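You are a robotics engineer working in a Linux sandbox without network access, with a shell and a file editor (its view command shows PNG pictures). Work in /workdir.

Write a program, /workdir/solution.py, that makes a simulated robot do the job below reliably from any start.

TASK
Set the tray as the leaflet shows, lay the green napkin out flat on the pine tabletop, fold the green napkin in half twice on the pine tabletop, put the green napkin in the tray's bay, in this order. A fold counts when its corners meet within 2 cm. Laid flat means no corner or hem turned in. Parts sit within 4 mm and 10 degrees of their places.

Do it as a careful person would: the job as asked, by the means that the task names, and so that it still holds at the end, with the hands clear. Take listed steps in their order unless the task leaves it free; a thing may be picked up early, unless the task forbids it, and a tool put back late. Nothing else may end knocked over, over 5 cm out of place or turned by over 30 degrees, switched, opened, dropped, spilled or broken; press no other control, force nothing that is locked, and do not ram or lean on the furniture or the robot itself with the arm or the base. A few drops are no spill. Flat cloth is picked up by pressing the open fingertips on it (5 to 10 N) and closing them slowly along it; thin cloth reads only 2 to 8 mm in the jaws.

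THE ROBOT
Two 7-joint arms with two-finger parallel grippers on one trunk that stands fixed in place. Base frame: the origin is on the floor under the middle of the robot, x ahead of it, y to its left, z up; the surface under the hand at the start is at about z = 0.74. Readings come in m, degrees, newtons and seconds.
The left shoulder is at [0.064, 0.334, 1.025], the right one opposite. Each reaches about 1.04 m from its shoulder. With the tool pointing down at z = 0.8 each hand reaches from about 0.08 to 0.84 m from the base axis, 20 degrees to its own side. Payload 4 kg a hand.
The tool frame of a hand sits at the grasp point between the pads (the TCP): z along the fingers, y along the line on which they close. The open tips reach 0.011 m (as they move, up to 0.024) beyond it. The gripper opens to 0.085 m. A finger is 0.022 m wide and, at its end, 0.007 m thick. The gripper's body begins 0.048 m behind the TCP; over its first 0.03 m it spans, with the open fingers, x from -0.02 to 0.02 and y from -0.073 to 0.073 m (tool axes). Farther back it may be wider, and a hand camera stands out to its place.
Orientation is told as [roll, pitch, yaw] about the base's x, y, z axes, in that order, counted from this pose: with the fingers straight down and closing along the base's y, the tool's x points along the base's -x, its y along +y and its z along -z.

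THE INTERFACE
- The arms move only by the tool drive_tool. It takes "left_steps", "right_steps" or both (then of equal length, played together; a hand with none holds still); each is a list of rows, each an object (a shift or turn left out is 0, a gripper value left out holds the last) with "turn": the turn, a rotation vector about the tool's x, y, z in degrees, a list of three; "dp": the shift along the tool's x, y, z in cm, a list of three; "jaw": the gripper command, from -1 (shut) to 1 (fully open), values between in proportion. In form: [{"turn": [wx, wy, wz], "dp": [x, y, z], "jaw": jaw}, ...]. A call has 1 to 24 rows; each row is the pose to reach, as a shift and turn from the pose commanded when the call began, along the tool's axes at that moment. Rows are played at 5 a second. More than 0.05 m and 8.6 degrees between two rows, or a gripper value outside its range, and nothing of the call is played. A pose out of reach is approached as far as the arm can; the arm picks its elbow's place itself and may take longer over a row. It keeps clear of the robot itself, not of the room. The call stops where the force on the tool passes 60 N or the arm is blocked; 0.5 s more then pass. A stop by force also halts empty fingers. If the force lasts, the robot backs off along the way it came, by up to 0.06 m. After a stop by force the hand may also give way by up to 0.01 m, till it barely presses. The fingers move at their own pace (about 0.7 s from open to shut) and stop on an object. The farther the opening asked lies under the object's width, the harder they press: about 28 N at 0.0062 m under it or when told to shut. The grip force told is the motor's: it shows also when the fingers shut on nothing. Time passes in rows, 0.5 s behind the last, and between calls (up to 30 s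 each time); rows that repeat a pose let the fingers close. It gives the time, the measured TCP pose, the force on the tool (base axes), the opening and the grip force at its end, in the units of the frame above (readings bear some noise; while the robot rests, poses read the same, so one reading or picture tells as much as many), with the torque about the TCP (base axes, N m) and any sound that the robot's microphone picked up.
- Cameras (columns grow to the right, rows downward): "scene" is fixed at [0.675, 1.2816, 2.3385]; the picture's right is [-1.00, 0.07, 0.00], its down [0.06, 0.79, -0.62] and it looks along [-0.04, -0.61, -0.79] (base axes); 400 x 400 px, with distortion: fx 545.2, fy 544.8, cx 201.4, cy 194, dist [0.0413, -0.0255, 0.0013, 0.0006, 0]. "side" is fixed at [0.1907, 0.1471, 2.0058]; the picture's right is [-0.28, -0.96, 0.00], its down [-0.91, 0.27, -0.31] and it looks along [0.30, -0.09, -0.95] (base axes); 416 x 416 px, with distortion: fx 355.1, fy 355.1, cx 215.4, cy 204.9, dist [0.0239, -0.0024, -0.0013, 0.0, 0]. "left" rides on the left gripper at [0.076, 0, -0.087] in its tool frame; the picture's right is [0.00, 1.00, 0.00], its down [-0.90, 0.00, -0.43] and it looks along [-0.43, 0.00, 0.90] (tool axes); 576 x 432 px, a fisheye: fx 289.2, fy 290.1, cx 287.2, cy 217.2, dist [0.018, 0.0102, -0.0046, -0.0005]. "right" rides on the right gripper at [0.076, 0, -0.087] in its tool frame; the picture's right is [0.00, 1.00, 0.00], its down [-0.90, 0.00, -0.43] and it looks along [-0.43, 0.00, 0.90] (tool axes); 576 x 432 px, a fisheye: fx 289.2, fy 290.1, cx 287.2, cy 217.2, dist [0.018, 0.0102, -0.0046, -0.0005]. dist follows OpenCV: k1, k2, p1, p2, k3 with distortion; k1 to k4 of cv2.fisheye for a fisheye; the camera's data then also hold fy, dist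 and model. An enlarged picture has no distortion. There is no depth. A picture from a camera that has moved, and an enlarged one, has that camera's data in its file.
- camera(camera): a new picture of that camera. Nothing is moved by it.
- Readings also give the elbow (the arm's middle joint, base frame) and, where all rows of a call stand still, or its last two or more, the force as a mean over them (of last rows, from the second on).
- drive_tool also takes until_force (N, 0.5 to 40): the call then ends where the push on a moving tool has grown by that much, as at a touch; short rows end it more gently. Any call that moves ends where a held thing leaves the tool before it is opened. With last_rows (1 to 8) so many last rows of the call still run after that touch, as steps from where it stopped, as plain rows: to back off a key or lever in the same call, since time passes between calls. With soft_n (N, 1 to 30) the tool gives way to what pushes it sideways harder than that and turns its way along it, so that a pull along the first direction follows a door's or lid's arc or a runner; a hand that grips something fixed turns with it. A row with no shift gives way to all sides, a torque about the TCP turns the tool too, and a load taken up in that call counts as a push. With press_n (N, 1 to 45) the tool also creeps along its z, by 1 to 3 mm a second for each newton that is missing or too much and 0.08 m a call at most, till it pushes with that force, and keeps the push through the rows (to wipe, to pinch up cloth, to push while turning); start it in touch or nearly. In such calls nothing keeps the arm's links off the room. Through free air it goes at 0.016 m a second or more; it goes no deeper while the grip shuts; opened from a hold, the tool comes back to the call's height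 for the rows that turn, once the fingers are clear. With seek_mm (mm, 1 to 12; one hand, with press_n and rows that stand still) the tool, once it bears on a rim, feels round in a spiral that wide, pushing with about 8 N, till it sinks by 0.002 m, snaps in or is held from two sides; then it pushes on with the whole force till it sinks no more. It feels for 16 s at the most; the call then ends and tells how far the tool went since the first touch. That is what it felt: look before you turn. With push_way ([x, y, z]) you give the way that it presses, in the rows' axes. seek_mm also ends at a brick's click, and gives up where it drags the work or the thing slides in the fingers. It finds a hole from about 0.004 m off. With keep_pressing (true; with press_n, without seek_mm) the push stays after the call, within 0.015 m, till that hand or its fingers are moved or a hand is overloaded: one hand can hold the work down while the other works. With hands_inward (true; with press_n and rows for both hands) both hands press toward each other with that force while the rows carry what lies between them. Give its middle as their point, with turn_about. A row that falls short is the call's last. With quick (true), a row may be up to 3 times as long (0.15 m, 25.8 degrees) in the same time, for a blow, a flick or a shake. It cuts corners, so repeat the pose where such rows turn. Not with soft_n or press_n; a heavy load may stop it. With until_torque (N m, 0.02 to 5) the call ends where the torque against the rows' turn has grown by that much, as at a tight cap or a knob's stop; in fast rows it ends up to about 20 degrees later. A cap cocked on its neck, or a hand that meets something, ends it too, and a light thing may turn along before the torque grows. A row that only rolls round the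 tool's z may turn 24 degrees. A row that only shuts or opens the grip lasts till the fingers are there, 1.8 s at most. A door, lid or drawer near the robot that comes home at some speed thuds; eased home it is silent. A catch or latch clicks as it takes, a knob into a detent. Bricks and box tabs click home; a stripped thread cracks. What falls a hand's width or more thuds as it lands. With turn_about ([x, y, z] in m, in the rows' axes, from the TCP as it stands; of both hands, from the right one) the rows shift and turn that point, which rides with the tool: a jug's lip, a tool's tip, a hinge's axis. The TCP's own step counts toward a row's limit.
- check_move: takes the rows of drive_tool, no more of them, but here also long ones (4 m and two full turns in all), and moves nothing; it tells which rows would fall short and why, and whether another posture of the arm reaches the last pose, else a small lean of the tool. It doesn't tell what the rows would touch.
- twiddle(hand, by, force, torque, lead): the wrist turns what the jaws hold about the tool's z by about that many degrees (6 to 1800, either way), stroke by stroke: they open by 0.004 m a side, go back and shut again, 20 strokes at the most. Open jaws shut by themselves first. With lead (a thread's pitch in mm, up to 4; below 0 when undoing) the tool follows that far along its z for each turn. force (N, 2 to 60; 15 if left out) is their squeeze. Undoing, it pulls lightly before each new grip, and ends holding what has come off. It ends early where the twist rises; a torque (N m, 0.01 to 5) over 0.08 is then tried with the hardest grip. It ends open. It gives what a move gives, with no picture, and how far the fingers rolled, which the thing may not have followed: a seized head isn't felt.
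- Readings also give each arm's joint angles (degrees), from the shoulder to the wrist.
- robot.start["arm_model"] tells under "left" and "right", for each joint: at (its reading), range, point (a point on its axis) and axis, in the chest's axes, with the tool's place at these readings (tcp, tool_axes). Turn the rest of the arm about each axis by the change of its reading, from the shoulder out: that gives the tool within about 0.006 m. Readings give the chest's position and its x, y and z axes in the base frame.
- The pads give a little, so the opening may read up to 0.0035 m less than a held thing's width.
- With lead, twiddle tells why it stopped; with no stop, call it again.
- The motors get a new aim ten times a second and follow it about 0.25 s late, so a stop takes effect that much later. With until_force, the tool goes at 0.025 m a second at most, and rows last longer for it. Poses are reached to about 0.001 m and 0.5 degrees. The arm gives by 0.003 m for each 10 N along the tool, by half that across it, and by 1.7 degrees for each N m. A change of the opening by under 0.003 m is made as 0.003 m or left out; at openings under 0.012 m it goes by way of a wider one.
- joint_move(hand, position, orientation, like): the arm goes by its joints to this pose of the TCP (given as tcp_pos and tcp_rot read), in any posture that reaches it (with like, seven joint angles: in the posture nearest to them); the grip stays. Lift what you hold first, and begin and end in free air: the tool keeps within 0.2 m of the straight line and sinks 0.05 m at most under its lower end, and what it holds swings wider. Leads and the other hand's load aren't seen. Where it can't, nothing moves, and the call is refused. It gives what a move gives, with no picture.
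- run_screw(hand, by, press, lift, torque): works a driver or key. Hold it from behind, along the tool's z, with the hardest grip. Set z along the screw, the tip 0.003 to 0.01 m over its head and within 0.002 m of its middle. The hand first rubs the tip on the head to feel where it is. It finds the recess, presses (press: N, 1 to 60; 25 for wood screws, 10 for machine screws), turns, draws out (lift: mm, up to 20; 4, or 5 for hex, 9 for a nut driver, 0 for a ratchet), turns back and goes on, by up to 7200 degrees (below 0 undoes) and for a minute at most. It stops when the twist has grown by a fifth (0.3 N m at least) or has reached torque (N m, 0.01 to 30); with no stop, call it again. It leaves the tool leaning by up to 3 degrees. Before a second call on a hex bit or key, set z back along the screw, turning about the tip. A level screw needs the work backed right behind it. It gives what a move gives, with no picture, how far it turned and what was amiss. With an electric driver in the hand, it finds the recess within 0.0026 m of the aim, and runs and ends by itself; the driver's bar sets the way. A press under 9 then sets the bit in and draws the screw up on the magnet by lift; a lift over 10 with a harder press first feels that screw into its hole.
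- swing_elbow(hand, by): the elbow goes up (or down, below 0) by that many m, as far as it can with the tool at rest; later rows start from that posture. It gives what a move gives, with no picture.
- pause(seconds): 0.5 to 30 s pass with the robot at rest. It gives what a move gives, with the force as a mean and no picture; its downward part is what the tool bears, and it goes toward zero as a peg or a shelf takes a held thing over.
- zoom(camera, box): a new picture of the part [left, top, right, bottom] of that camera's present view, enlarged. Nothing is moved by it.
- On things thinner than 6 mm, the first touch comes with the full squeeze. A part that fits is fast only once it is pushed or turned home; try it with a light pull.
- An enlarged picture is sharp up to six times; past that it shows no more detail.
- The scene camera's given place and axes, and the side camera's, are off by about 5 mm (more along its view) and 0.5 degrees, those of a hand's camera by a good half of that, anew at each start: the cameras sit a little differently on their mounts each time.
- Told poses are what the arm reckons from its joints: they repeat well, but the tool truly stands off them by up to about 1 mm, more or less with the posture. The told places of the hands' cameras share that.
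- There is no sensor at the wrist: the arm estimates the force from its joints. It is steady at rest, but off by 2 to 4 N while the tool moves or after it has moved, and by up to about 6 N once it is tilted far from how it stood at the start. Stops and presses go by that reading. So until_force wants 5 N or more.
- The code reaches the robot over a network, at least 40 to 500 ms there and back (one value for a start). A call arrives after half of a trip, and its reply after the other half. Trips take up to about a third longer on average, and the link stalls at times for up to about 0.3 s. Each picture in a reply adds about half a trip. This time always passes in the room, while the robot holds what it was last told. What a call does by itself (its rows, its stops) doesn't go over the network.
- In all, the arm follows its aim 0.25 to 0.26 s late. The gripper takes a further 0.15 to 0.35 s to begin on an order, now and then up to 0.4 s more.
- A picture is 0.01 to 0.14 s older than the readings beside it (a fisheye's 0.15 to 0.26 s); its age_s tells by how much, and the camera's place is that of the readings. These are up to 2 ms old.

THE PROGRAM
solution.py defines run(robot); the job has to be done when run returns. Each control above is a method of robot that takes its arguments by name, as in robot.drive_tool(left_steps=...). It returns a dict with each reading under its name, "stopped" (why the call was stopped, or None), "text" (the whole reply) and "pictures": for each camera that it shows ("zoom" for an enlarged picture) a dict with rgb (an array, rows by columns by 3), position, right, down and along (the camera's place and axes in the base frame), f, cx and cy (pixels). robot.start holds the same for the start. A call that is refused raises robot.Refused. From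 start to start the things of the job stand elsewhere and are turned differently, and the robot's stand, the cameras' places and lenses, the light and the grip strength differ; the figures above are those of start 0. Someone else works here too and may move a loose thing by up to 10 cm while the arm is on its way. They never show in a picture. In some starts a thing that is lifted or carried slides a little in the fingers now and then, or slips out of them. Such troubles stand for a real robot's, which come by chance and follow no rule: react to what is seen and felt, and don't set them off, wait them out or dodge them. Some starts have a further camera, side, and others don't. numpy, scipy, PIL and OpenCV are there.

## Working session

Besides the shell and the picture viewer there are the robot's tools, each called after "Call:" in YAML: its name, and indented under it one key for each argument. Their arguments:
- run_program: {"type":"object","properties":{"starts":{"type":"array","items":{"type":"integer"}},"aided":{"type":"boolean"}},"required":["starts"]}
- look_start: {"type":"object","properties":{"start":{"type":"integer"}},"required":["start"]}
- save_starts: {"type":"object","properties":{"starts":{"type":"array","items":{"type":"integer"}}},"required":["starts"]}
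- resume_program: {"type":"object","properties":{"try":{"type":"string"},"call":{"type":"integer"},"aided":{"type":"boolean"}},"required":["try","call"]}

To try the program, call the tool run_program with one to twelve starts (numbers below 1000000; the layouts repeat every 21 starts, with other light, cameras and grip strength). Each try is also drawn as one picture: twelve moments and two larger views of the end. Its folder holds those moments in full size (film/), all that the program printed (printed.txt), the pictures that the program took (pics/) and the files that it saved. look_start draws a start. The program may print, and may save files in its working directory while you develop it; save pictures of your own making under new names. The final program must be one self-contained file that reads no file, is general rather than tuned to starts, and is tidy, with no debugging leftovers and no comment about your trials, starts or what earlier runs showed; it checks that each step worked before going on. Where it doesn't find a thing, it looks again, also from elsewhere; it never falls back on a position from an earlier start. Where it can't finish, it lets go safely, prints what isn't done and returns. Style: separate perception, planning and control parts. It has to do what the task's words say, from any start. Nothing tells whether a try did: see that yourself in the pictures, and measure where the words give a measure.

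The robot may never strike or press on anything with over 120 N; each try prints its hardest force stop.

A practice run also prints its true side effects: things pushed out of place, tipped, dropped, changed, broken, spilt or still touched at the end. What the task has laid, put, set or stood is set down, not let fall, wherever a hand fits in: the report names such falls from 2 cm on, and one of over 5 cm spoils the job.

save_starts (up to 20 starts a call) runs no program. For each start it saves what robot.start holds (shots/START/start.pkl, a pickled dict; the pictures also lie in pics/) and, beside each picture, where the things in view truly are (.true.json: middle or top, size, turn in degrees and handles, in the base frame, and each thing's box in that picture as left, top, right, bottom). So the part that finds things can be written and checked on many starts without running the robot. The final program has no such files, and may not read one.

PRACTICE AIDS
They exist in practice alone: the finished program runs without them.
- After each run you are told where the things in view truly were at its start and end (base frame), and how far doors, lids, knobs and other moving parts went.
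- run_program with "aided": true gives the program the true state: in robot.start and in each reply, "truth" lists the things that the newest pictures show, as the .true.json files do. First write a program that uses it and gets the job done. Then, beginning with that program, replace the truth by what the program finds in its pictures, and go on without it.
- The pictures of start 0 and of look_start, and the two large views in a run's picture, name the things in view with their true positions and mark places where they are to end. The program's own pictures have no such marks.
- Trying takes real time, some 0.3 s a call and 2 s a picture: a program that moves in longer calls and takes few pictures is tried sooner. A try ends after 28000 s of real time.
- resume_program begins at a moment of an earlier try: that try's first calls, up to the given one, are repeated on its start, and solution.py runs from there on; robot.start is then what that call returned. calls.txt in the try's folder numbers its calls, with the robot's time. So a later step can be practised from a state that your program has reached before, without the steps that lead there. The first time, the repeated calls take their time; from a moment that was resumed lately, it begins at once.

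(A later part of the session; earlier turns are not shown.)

Call:
run_program:
  starts: [12,2,31,29,42,35]
  aided: true

```text
start 12: the program ran to its end; ended at 159 s after 75 calls; force stops 0; side effects: none; picture: runs/024_start12/film.png
truly, at the start (base frame, m): copper cup middle [0.52, -0.454, 0.76], turned -143.0 degrees; copper cup middle [0.72, -0.371, 0.76], turned -10.0 degrees; salt shaker middle [0.535, -0.534, 0.769], turned 126.0 degrees; pepper shaker middle [0.333, -0.546, 0.769], turned -28.0 degrees; mini white pumpkin middle [0.335, -0.467, 0.76], turned 98.0 degrees; mini orange pumpkin middle [0.428, -0.431, 0.761], turned -106.0 degrees; thanks card middle [0.657, -0.466, 0.776], turned -91.0 degrees; votive candle middle [0.443, -0.577, 0.774], turned 81.0 degrees; votive candle middle [0.351, -0.399, 0.774], turned 75.0 degrees; green napkin middle [0.473, 0.18, 0.74], its own corners [[0.313, 0.381, 0.741], [0.277, 0.029, 0.741], [0.625, -0.012, 0.741], [0.661, 0.339, 0.741]], 100% lying open; pine tabletop top [0.59, -0.05, 0.74], turned -90.0 degrees; tray's bay top [0.434, -0.22, 0.748], turned -90.0 degrees; card block middle [0.657, -0.466, 0.748], turned -91.0 degrees; guest tray middle [0.495, -0.22, 0.753], turned -90.0 degrees
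truly, at the end (base frame, m): copper cup middle [0.52, -0.454, 0.76], turned -143.0 degrees; copper cup middle [0.72, -0.371, 0.76], turned -10.0 degrees; salt shaker middle [0.535, -0.534, 0.769], turned 126.0 degrees; pepper shaker middle [0.333, -0.546, 0.769], turned -28.0 degrees; mini white pumpkin middle [0.335, -0.467, 0.76], turned 98.0 degrees; mini orange pumpkin middle [0.428, -0.431, 0.761], turned -106.0 degrees; thanks card middle [0.657, -0.466, 0.776], turned -91.0 degrees; votive candle middle [0.443, -0.577, 0.774], turned 81.0 degrees; votive candle middle [0.351, -0.399, 0.774], turned 75.0 degrees; green napkin middle [0.394, -0.222, 0.762], its own corners [[0.379, -0.162, 0.75], [0.408, -0.172, 0.748], [0.388, -0.146, 0.749], [0.38, -0.174, 0.752]], 17% lying open; pine tabletop top [0.59, -0.05, 0.74], turned -90.0 degrees; tray's bay top [0.434, -0.22, 0.748], turned -90.0 degrees; guest tray middle [0.495, -0.22, 0.753], turned -90.0 degrees; card block middle [0.657, -0.466, 0.748], turned -91.0 degrees; tray leaflet middle [0.799, -0.1, 0.873], turned -90.0 degrees

start 2: the program ran to its end; ended at 160 s after 76 calls; force stops 0; side effects: none; picture: runs/024_start2/film.png
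truly, at the start (base frame, m): copper cup middle [0.647, -0.184, 0.76], turned 45.0 degrees; copper cup middle [0.679, -0.368, 0.76], turned 62.0 degrees; salt shaker middle [0.57, -0.277, 0.769], turned -19.0 degrees; pepper shaker middle [0.683, -0.275, 0.769], turned 87.0 degrees; mini white pumpkin middle [0.494, -0.308, 0.76], turned -145.0 degrees; mini orange pumpkin middle [0.513, -0.183, 0.761], turned -105.0 degrees; thanks card middle [0.868, -0.248, 0.776], turned -101.0 degrees; votive candle middle [0.728, -0.221, 0.774], turned -90.0 degrees; votive candle middle [0.491, -0.39, 0.774], turned -114.0 degrees; green napkin middle [0.645, 0.318, 0.74], its own corners [[0.477, 0.512, 0.741], [0.455, 0.16, 0.741], [0.805, 0.132, 0.741], [0.827, 0.484, 0.741]], 100% lying open; pine tabletop top [0.74, 0.15, 0.74], turned -90.0 degrees; tray's bay top [0.584, -0.02, 0.748], turned -90.0 degrees; guest tray middle [0.645, -0.02, 0.753], turned -90.0 degrees
truly, at the end (base frame, m): copper cup middle [0.647, -0.184, 0.76], turned 45.0 degrees; copper cup middle [0.679, -0.368, 0.76], turned 62.0 degrees; salt shaker middle [0.57, -0.277, 0.769], turned -19.0 degrees; pepper shaker middle [0.683, -0.275, 0.769], turned 87.0 degrees; mini white pumpkin middle [0.494, -0.308, 0.76], turned -145.0 degrees; mini orange pumpkin middle [0.513, -0.183, 0.761], turned -105.0 degrees; thanks card middle [0.868, -0.248, 0.776], turned -101.0 degrees; votive candle middle [0.728, -0.221, 0.774], turned -90.0 degrees; votive candle middle [0.491, -0.39, 0.774], turned -114.0 degrees; green napkin middle [0.551, -0.021, 0.761], its own corners [[0.546, 0.062, 0.749], [0.546, 0.049, 0.749], [0.497, 0.051, 0.749], [0.561, 0.06, 0.749]], 19% lying open; pine tabletop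 top [0.74, 0.15, 0.74], turned -90.0 degrees; tray's bay top [0.584, -0.02, 0.748], turned -90.0 degrees; guest tray middle [0.645, -0.02, 0.753], turned -90.0 degrees; card block middle [0.868, -0.248, 0.748], turned -101.0 degrees; tray leaflet middle [0.949, 0.1, 0.873], turned -90.0 degrees

start 31: the program ran to its end; ended at 147 s after 69 calls; force stops 0; side effects: gt napkin on the floor; picture: runs/024_start31/film.png
truly, at the start (base frame, m): copper cup middle [0.397, -0.331, 0.76], turned 167.0 degrees; copper cup middle [0.792, -0.293, 0.76], turned 160.0 degrees; salt shaker middle [0.331, -0.376, 0.769], turned 50.0 degrees; pepper shaker middle [0.354, -0.221, 0.769], turned -115.0 degrees; mini white pumpkin middle [0.669, -0.36, 0.76], turned -26.0 degrees; mini orange pumpkin middle [0.487, -0.212, 0.761], turned -82.0 degrees; thanks card middle [0.693, -0.256, 0.776], turned -82.0 degrees; votive candle middle [0.567, -0.215, 0.774], turned -94.0 degrees; votive candle middle [0.424, -0.267, 0.774], turned -180.0 degrees; green napkin middle [0.455, 0.393, 0.74], its own corners [[0.33, 0.617, 0.741], [0.246, 0.276, 0.719], [0.573, 0.177, 0.741], [0.666, 0.518, 0.741]], 100% lying open; pine tabletop top [0.59, 0.15, 0.74], turned -90.0 degrees; tray's bay top [0.434, -0.02, 0.748], turned -90.0 degrees; guest tray middle [0.495, -0.02, 0.753], turned -90.0 degrees; tray leaflet middle [0.793, 0.101, 0.873], turned -91.0 degrees; card block middle [0.693, -0.256, 0.748], turned -82.0 degrees
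truly, at the end (base frame, m): copper cup middle [0.397, -0.331, 0.76], turned 167.0 degrees; copper cup middle [0.792, -0.293, 0.76], turned 160.0 degrees; salt shaker middle [0.331, -0.376, 0.769], turned 50.0 degrees; pepper shaker middle [0.354, -0.221, 0.769], turned -115.0 degrees; mini white pumpkin middle [0.669, -0.36, 0.76], turned -26.0 degrees; mini orange pumpkin middle [0.487, -0.212, 0.761], turned -82.0 degrees; thanks card middle [0.693, -0.256, 0.776], turned -82.0 degrees; votive candle middle [0.567, -0.215, 0.774], turned -94.0 degrees; votive candle middle [0.424, -0.267, 0.774], turned -180.0 degrees; green napkin middle [0.353, 0.454, 0.012], its own corners [[0.373, 0.52, 0.002], [0.223, 0.439, 0.001], [0.202, 0.47, 0.001], [0.48, 0.61, 0.001]], 41% lying open; pine tabletop top [0.59, 0.15, 0.74], turned -90.0 degrees; tray's bay top [0.434, -0.02, 0.748], turned -90.0 degrees; guest tray middle [0.495, -0.02, 0.753], turned -90.0 degrees; card block middle [0.693, -0.256, 0.748], turned -82.0 degrees; tray leaflet middle [0.793, 0.101, 0.873], turned -91.0 degrees

start 29: the program ran to its end; ended at 155 s after 72 calls; force stops 0; side effects: none; picture: runs/024_start29/film.png
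truly, at the start (base frame, m): copper cup middle [0.455, -0.464, 0.76], turned 3.0 degrees; copper cup middle [0.443, -0.585, 0.76], turned 118.0 degrees; salt shaker middle [0.392, -0.513, 0.769], turned -170.0 degrees; pepper shaker middle [0.395, -0.379, 0.769], turned 76.0 degrees; mini white pumpkin middle [0.674, -0.585, 0.76], turned -112.0 degrees; mini orange pumpkin middle [0.477, -0.396, 0.761], turned -92.0 degrees; thanks card middle [0.758, -0.47, 0.776], turned -112.0 degrees; votive candle middle [0.84, -0.533, 0.774], turned 131.0 degrees; votive candle middle [0.58, -0.418, 0.774], turned -136.0 degrees; green napkin middle [0.551, 0.112, 0.74], its own corners [[0.465, 0.354, 0.741], [0.347, 0.034, 0.695], [0.631, -0.105, 0.763], [0.778, 0.198, 0.741]], 100% lying open; pine tabletop top [0.69, -0.05, 0.74], turned -90.0 degrees; tray's bay top [0.534, -0.22, 0.748], turned -90.0 degrees; card block middle [0.758, -0.47, 0.748], turned -112.0 degrees; guest tray middle [0.595, -0.22, 0.753], turned -90.0 degrees
truly, at the end (base frame, m): copper cup middle [0.455, -0.464, 0.76], turned 3.0 degrees; copper cup middle [0.443, -0.585, 0.76], turned 118.0 degrees; salt shaker middle [0.392, -0.513, 0.769], turned -170.0 degrees; pepper shaker middle [0.395, -0.379, 0.769], turned 76.0 degrees; mini white pumpkin middle [0.674, -0.585, 0.76], turned -112.0 degrees; mini orange pumpkin middle [0.477, -0.396, 0.761], turned -92.0 degrees; thanks card middle [0.758, -0.47, 0.776], turned -112.0 degrees; votive candle middle [0.84, -0.533, 0.774], turned 131.0 degrees; votive candle middle [0.58, -0.418, 0.774], turned -136.0 degrees; green napkin middle [0.515, -0.223, 0.755], its own corners [[0.454, -0.136, 0.749], [0.443, -0.149, 0.749], [0.452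, -0.145, 0.766], [0.454, -0.141, 0.749]], 23% lying open; pine tabletop top [0.69, -0.05, 0.74], turned -90.0 degrees; tray's bay top [0.534, -0.22, 0.748], turned -90.0 degrees; guest tray middle [0.595, -0.22, 0.753], turned -90.0 degrees; card block middle [0.758, -0.47, 0.748], turned -112.0 degrees; tray leaflet middle [0.893, -0.151, 0.873], turned -90.0 degrees

start 42: the program ran to its end; ended at 172 s after 76 calls; force stops 0; side effects: none; picture: runs/024_start42/film.png
truly, at the start (base frame, m): copper cup middle [0.554, -0.364, 0.76], turned -65.0 degrees; copper cup middle [0.787, -0.336, 0.76], turned 67.0 degrees; salt shaker middle [0.378, -0.365, 0.769], turned -26.0 degrees; pepper shaker middle [0.375, -0.511, 0.769], turned -60.0 degrees; mini white pumpkin middle [0.466, -0.447, 0.76], turned -93.0 degrees; mini orange pumpkin middle [0.437, -0.367, 0.761], turned -81.0 degrees; thanks card middle [0.695, -0.387, 0.776], turned -85.0 degrees; votive candle middle [0.483, -0.529, 0.774], turned 29.0 degrees; votive candle middle [0.536, -0.445, 0.774], turned 42.0 degrees; green napkin middle [0.523, 0.171, 0.74], its own corners [[0.335, 0.346, 0.741], [0.351, -0.007, 0.741], [0.702, 0.003, 0.741], [0.686, 0.355, 0.741]], 100% lying open; pine tabletop top [0.64, 0.0, 0.74], turned -90.0 degrees; tray's bay top [0.484, -0.17, 0.748], turned -90.0 degrees; guest tray middle [0.545, -0.17, 0.753], turned -90.0 degrees; card block middle [0.695, -0.387, 0.748], turned -85.0 degrees; tray leaflet middle [0.849, -0.05, 0.873], turned -90.0 degrees
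truly, at the end (base frame, m): copper cup middle [0.554, -0.364, 0.76], turned -65.0 degrees; copper cup middle [0.787, -0.336, 0.76], turned 67.0 degrees; salt shaker middle [0.378, -0.365, 0.769], turned -26.0 degrees; pepper shaker middle [0.375, -0.511, 0.769], turned -60.0 degrees; mini white pumpkin middle [0.466, -0.447, 0.76], turned -93.0 degrees; mini orange pumpkin middle [0.437, -0.367, 0.761], turned -81.0 degrees; thanks card middle [0.695, -0.387, 0.776], turned -85.0 degrees; votive candle middle [0.483, -0.529, 0.774], turned 29.0 degrees; votive candle middle [0.536, -0.445, 0.774], turned 42.0 degrees; green napkin middle [0.436, -0.172, 0.758], its own corners [[0.414, -0.07, 0.76], [0.482, -0.113, 0.761], [0.467, -0.093, 0.751], [0.396, -0.079, 0.749]], 19% lying open; pine tabletop top [0.64, 0.0, 0.74], turned -90.0 degrees; tray's bay top [0.484, -0.17, 0.748], turned -90.0 degrees; guest tray middle [0.545, -0.17, 0.753], turned -90.0 degrees; card block middle [0.695, -0.387, 0.748], turned -85.0 degrees; tray leaflet middle [0.849, -0.05, 0.873], turned -90.0 degrees

start 35: the program ran to its end; ended at 149 s after 66 calls; force stops 0; side effects: gt napkin on the floor; picture: runs/024_start35/film.png
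truly, at the start (base frame, m): copper cup middle [0.823, -0.339, 0.76], turned 17.0 degrees; copper cup middle [0.668, -0.323, 0.76], turned -154.0 degrees; salt shaker middle [0.458, -0.374, 0.769], turned 165.0 degrees; pepper shaker middle [0.538, -0.406, 0.769], turned 18.0 degrees; mini white pumpkin middle [0.583, -0.314, 0.76], turned -145.0 degrees; mini orange pumpkin middle [0.517, -0.301, 0.761], turned -81.0 degrees; thanks card middle [0.749, -0.302, 0.776], turned -96.0 degrees; votive candle middle [0.462, -0.507, 0.774], turned 23.0 degrees; votive candle middle [0.672, -0.415, 0.774], turned 179.0 degrees; green napkin middle [0.616, 0.219, 0.74], its own corners [[0.488, 0.442, 0.741], [0.399, 0.1, 0.741], [0.737, 0.006, 0.741], [0.826, 0.347, 0.741]], 100% lying open; pine tabletop top [0.69, 0.05, 0.74], turned -90.0 degrees; tray's bay top [0.534, -0.12, 0.748], turned -90.0 degrees; guest tray middle [0.595, -0.12, 0.753], turned -90.0 degrees
truly, at the end (base frame, m): copper cup middle [0.823, -0.339, 0.76], turned 17.0 degrees; copper cup middle [0.668, -0.323, 0.76], turned -154.0 degrees; salt shaker middle [0.458, -0.374, 0.769], turned 165.0 degrees; pepper shaker middle [0.538, -0.406, 0.769], turned 18.0 degrees; mini white pumpkin middle [0.583, -0.314, 0.76], turned -145.0 degrees; mini orange pumpkin middle [0.517, -0.301, 0.761], turned -81.0 degrees; thanks card middle [0.749, -0.302, 0.776], turned -96.0 degrees; votive candle middle [0.462, -0.507, 0.774], turned 23.0 degrees; votive candle middle [0.672, -0.415, 0.774], turned 179.0 degrees; green napkin middle [0.351, 0.365, 0.015], its own corners [[0.408, 0.477, 0.001], [0.452, 0.468, 0.001], [0.314, 0.442, 0.003], [0.238, 0.449, 0.001]], 28% lying open; pine tabletop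 top [0.69, 0.05, 0.74], turned -90.0 degrees; tray's bay top [0.534, -0.12, 0.748], turned -90.0 degrees; guest tray middle [0.595, -0.12, 0.753], turned -90.0 degrees; card block middle [0.749, -0.302, 0.748], turned -96.0 degrees; tray leaflet middle [0.893, -0.025, 0.873], turned -91.0 degrees
```

```bash
cd /workdir; for d in runs/024_*; do cat $d/log.txt; done
```

```text
start 12 xe 0.28 56 0
edge [[-26, 197, -3], [-26, -155, -5], [321, -163, 0], [322, 190, 0]]
grab [(0.0015, 32.8), (0.0015, 33.1)]
near [[173, 189, 59], [173, -151, 62], [236, -168, 0], [235, 186, 0]]
shift [11, -6] [18, 5] low [[0, 0], [1, 0]] d [44, -4] [37, -4] ERR1 [-4, -2, -1] [-2, -14, -4]
edge [[280, -13, 1], [-25, -13, -5], [-26, -14, -24], [278, -9, 0]]
grab [(0.0027, 32.5), (0.0024, 33.0)]
near [[195, 5, 0], [172, 3, 57], [155, -3, 13], [195, 8, 0]]
free [[203, 15, 0], [163, 13, 31], [145, 14, 4], [202, 19, 0]] shift [-20, 7] [-38, 7] low [[8, 10], [7, 11]] ERR2 58
edge3 [[-18, 175, -31], [-7, 170, -75], [-28, 179, -81], [-17, 171, -32]] 51
grab [(0.0051, 33.5), (0.0024, 32.2)]
hang3 51 [(0.0036, 33.2), (0.0021, 31.9)]
END [[-55, 58, -3], [-26, 48, -5], [-46, 74, -4], [-54, 46, -1]] 33 0.798
start 2 xe 0.43000000000000005 50 0
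edge [[-28, 213, -5], [-19, -140, -1], [311, -140, 0], [315, 214, 0]]
grab [(0.0027, 25.1), (0.0015, 24.5)]
near [[172, 207, 60], [173, -137, 54], [232, -137, 0], [224, 217, 0]]
shift [12, -7] [16, 2] low [[1, -1], [1, 1]] d [28, 8] [43, 8] ERR1 [-1, 2, 0] [-3, -6, -1]
edge [[285, -93, 1], [-20, -97, 1], [-26, -95, -2], [290, -88, 0]]
grab [(0.0023, 24.8), (0.0019, 24.8)]
near [[207, -79, 1], [171, -89, 61], [170, -85, 58], [211, -73, 0]]
free [[208, -73, 1], [169, -63, 22], [162, -63, 17], [211, -67, 0]] shift [-28, 13] [-35, 13] low [[1, 6], [0, 6]] ERR2 52
edge3 [[-17, 86, -40], [-17, 71, -86], [-28, 77, -64], [-12, 80, -44]] 48
grab [(0.0053, 25.2), (0.0023, 24.1)]
hang3 49 [(0.0034, 25.1), (0.0019, 24.3)]
END [[-38, 82, -4], [-38, 69, -4], [-87, 71, -4], [-23, 80, -4]] 65 0.79
start 29 xe 0.38 50 0.003
edge [[-26, 145, -4], [-26, -206, -6], [319, -212, 1], [320, 137, 0]]
grab [(0.0015, 29.7), (0.0015, 29.7)]
near [[173, 143, 58], [171, -203, 61], [229, -216, 1], [229, 133, 0]]
shift [18, -12] [12, 1] low [[0, -1], [0, -1]] d [37, -3] [31, -3] ERR1 [-10, -1, 0] [2, -5, -3]
edge [[310, -63, 0], [-28, -56, -5], [-31, -60, -12], [309, -53, 0]]
grab [(0.0021, 29.9), (0.0024, 29.6)]
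near [[218, -73, 0], [173, -47, 72], [172, -51, 41], [218, -63, 0]]
free [[219, -73, 0], [232, -59, 0], [216, -62, 18], [218, -63, 0]] shift [26, 9] [10, 6] low [[1, 0], [0, 0]] ERR2 24
edge3 [[-23, 118, -2], [-34, 105, -9], [-24, 107, 16], [-22, 108, -3]] 27
grab [(0.0051, 29.4), (0.0027, 30.0)]
hang3 21 [(0.0033, 29.6), (0.0027, 29.9)]
short left [ 0.534 -0.22   1.     0.     0.     0.   ] [ 0.517 -0.172  1.    42.6   -0.135  0.147] 0.735  [47.4, 66.4, -6.9, 2.3, 6.8, 111.2, -90.4]
RuntimeError: short
start 31 xe 0.28 56 0.003
edge [[-28, 218, -4], [-27, -136, -6], [321, -141, 0], [319, 212, 0]]
grab [(0.0043, 21.8), (0.0016, 21.9)]
near [[173, 211, 61], [172, -130, 57], [229, -146, 0], [230, 207, 0]]
shift [14, -11] [11, 4] low [[1, -1], [0, -1]] d [36, -3] [30, -3] ERR1 [-5, 0, 0] [3, -9, -6]
edge [[273, -7, 0], [-27, 7, -34], [-19, 0, -42], [275, 2, 0]]
grab [(0.002, 21.7), (0.0032, 22.1)]
near [[188, -5, 0], [155, 17, 27], [154, 4, 27], [188, 5, 0]]
free [[183, -4, 0], [150, 16, 8], [144, 3, 5], [184, 6, 0]] shift [-26, 16] [-32, 3] low [[-5, 1], [-4, 1]] ERR2 40
edge3 [[-10, 178, -47], [3, 154, -118], [-13, 170, -96], [-8, 168, -48]] 76
grab [(0.0049, 21.9), (0.0, 18.1)]
hang3 311 [(0.0, 18.1), (0.0, 18.1)]
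short left [ 0.368  0.073  0.816 89.944 -9.997 32.93 ] [ 0.372  0.062  0.801 89.895 -9.891 32.908] 0.279 stopped in row 5 (right hand): the arm was blocked; the comm [-19.0, 54.2, -59.1, 136.8, -46.9, -22.1, -58.5]
short right [  0.368  -0.113   0.816 -90.057  -9.924 -32.98 ] [  0.364  -0.093   0.799 -88.748  -8.669 -33.369] 0.267 stopped in row 5 (right hand): the arm was blocked; the comm [-19.4, 47.2, -47.6, 139.1, -11.2, -12.8, -89.6]
RuntimeError: short
start 35 xe 0.38 50 0.003
edge [[-28, 146, -5], [-26, -207, -6], [322, -211, 0], [318, 143, 0]]
grab [(0.0023, 42.6), (0.0017, 42.7)]
near [[173, 141, 62], [170, -204, 58], [231, -214, 0], [229, 140, 0]]
shift [15, -11] [13, 4] low [[1, 0], [1, 0]] d [34, 0] [34, 0] ERR1 [-5, 2, 0] [1, -8, -4]
edge [[256, -81, 0], [-27, -63, -36], [-18, -69, -44], [258, -75, 0]]
grab [(0.0021, 42.8), (0.0021, 42.8)]
near [[175, -76, 1], [147, -50, 33], [151, -63, 8], [178, -69, 0]]
free [[174, -76, 1], [128, -56, 4], [145, -60, 4], [177, -69, 0]] shift [-36, 17] [-19, 13] low [[-1, 0], [-1, 0]] ERR2 51
edge3 [[0, 142, -336], [52, 148, -412], [-84, 133, -446], [-29, 133, -233]] 220
grab [(0.0, 38.9), (0.0, 34.5)]
hang3 215 [(0.0, 33.4), (0.0, 34.3)]
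short left [ 0.497 -0.047  0.817 90.    -8.203 33.   ] [ 0.556 -0.046  0.885 90.082 -3.855 33.223] 0.531 stopped in row 20 (right hand): the arm was blocked (upper a [15.8, 42.0, -12.6, 87.9, -33.8, 37.8, -89.3]
short right [  0.497  -0.193   0.817 -90.     -8.203 -33.   ] [  0.553  -0.18    0.885 -88.559  -2.622 -33.2  ] 0.491 stopped in row 20 (right hand): the arm was blocked (upper a [-34.8, 51.6, -57.1, 95.5, 12.4, 43.3, -103.4]
RuntimeError: short
start 42 xe 0.33000000000000007 50 0
edge [[-26, 196, -3], [-28, -157, -7], [320, -166, 0], [321, 188, 0]]
grab [(0.0015, 40.0), (0.0015, 41.3)]
near [[173, 190, 58], [171, -145, 51], [232, -170, 0], [235, 184, 0]]
shift [13, -6] [5, 10] low [[0, 1], [0, 1]] d [42, -5] [33, -5] ERR1 [-4, 0, 0] [8, -17, -7]
edge [[257, -44, 0], [-26, -24, -43], [-17, -38, -56], [256, -40, 0]]
grab [(0.0015, 40.9), (0.0023, 40.2)]
near [[175, -36, 0], [156, 1, 35], [139, -30, 7], [170, -27, 0]]
free [[179, -34, 0], [132, -21, 15], [138, -35, 5], [173, -25, 0]] shift [-28, 11] [-22, -4] low [[4, 2], [3, 2]] ERR2 51
edge3 [[-6, 164, 0], [28, 129, 16], [30, 145, 6], [-5, 153, 0]] 51
grab [(0.0061, 40.5), (0.003, 41.2)]
hang3 71 [(0.0027, 41.1), (0.003, 40.6)]
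END [[-70, 100, 7], [-2, 57, 8], [-17, 77, -2], [-88, 91, -4]] 93 0.789
```

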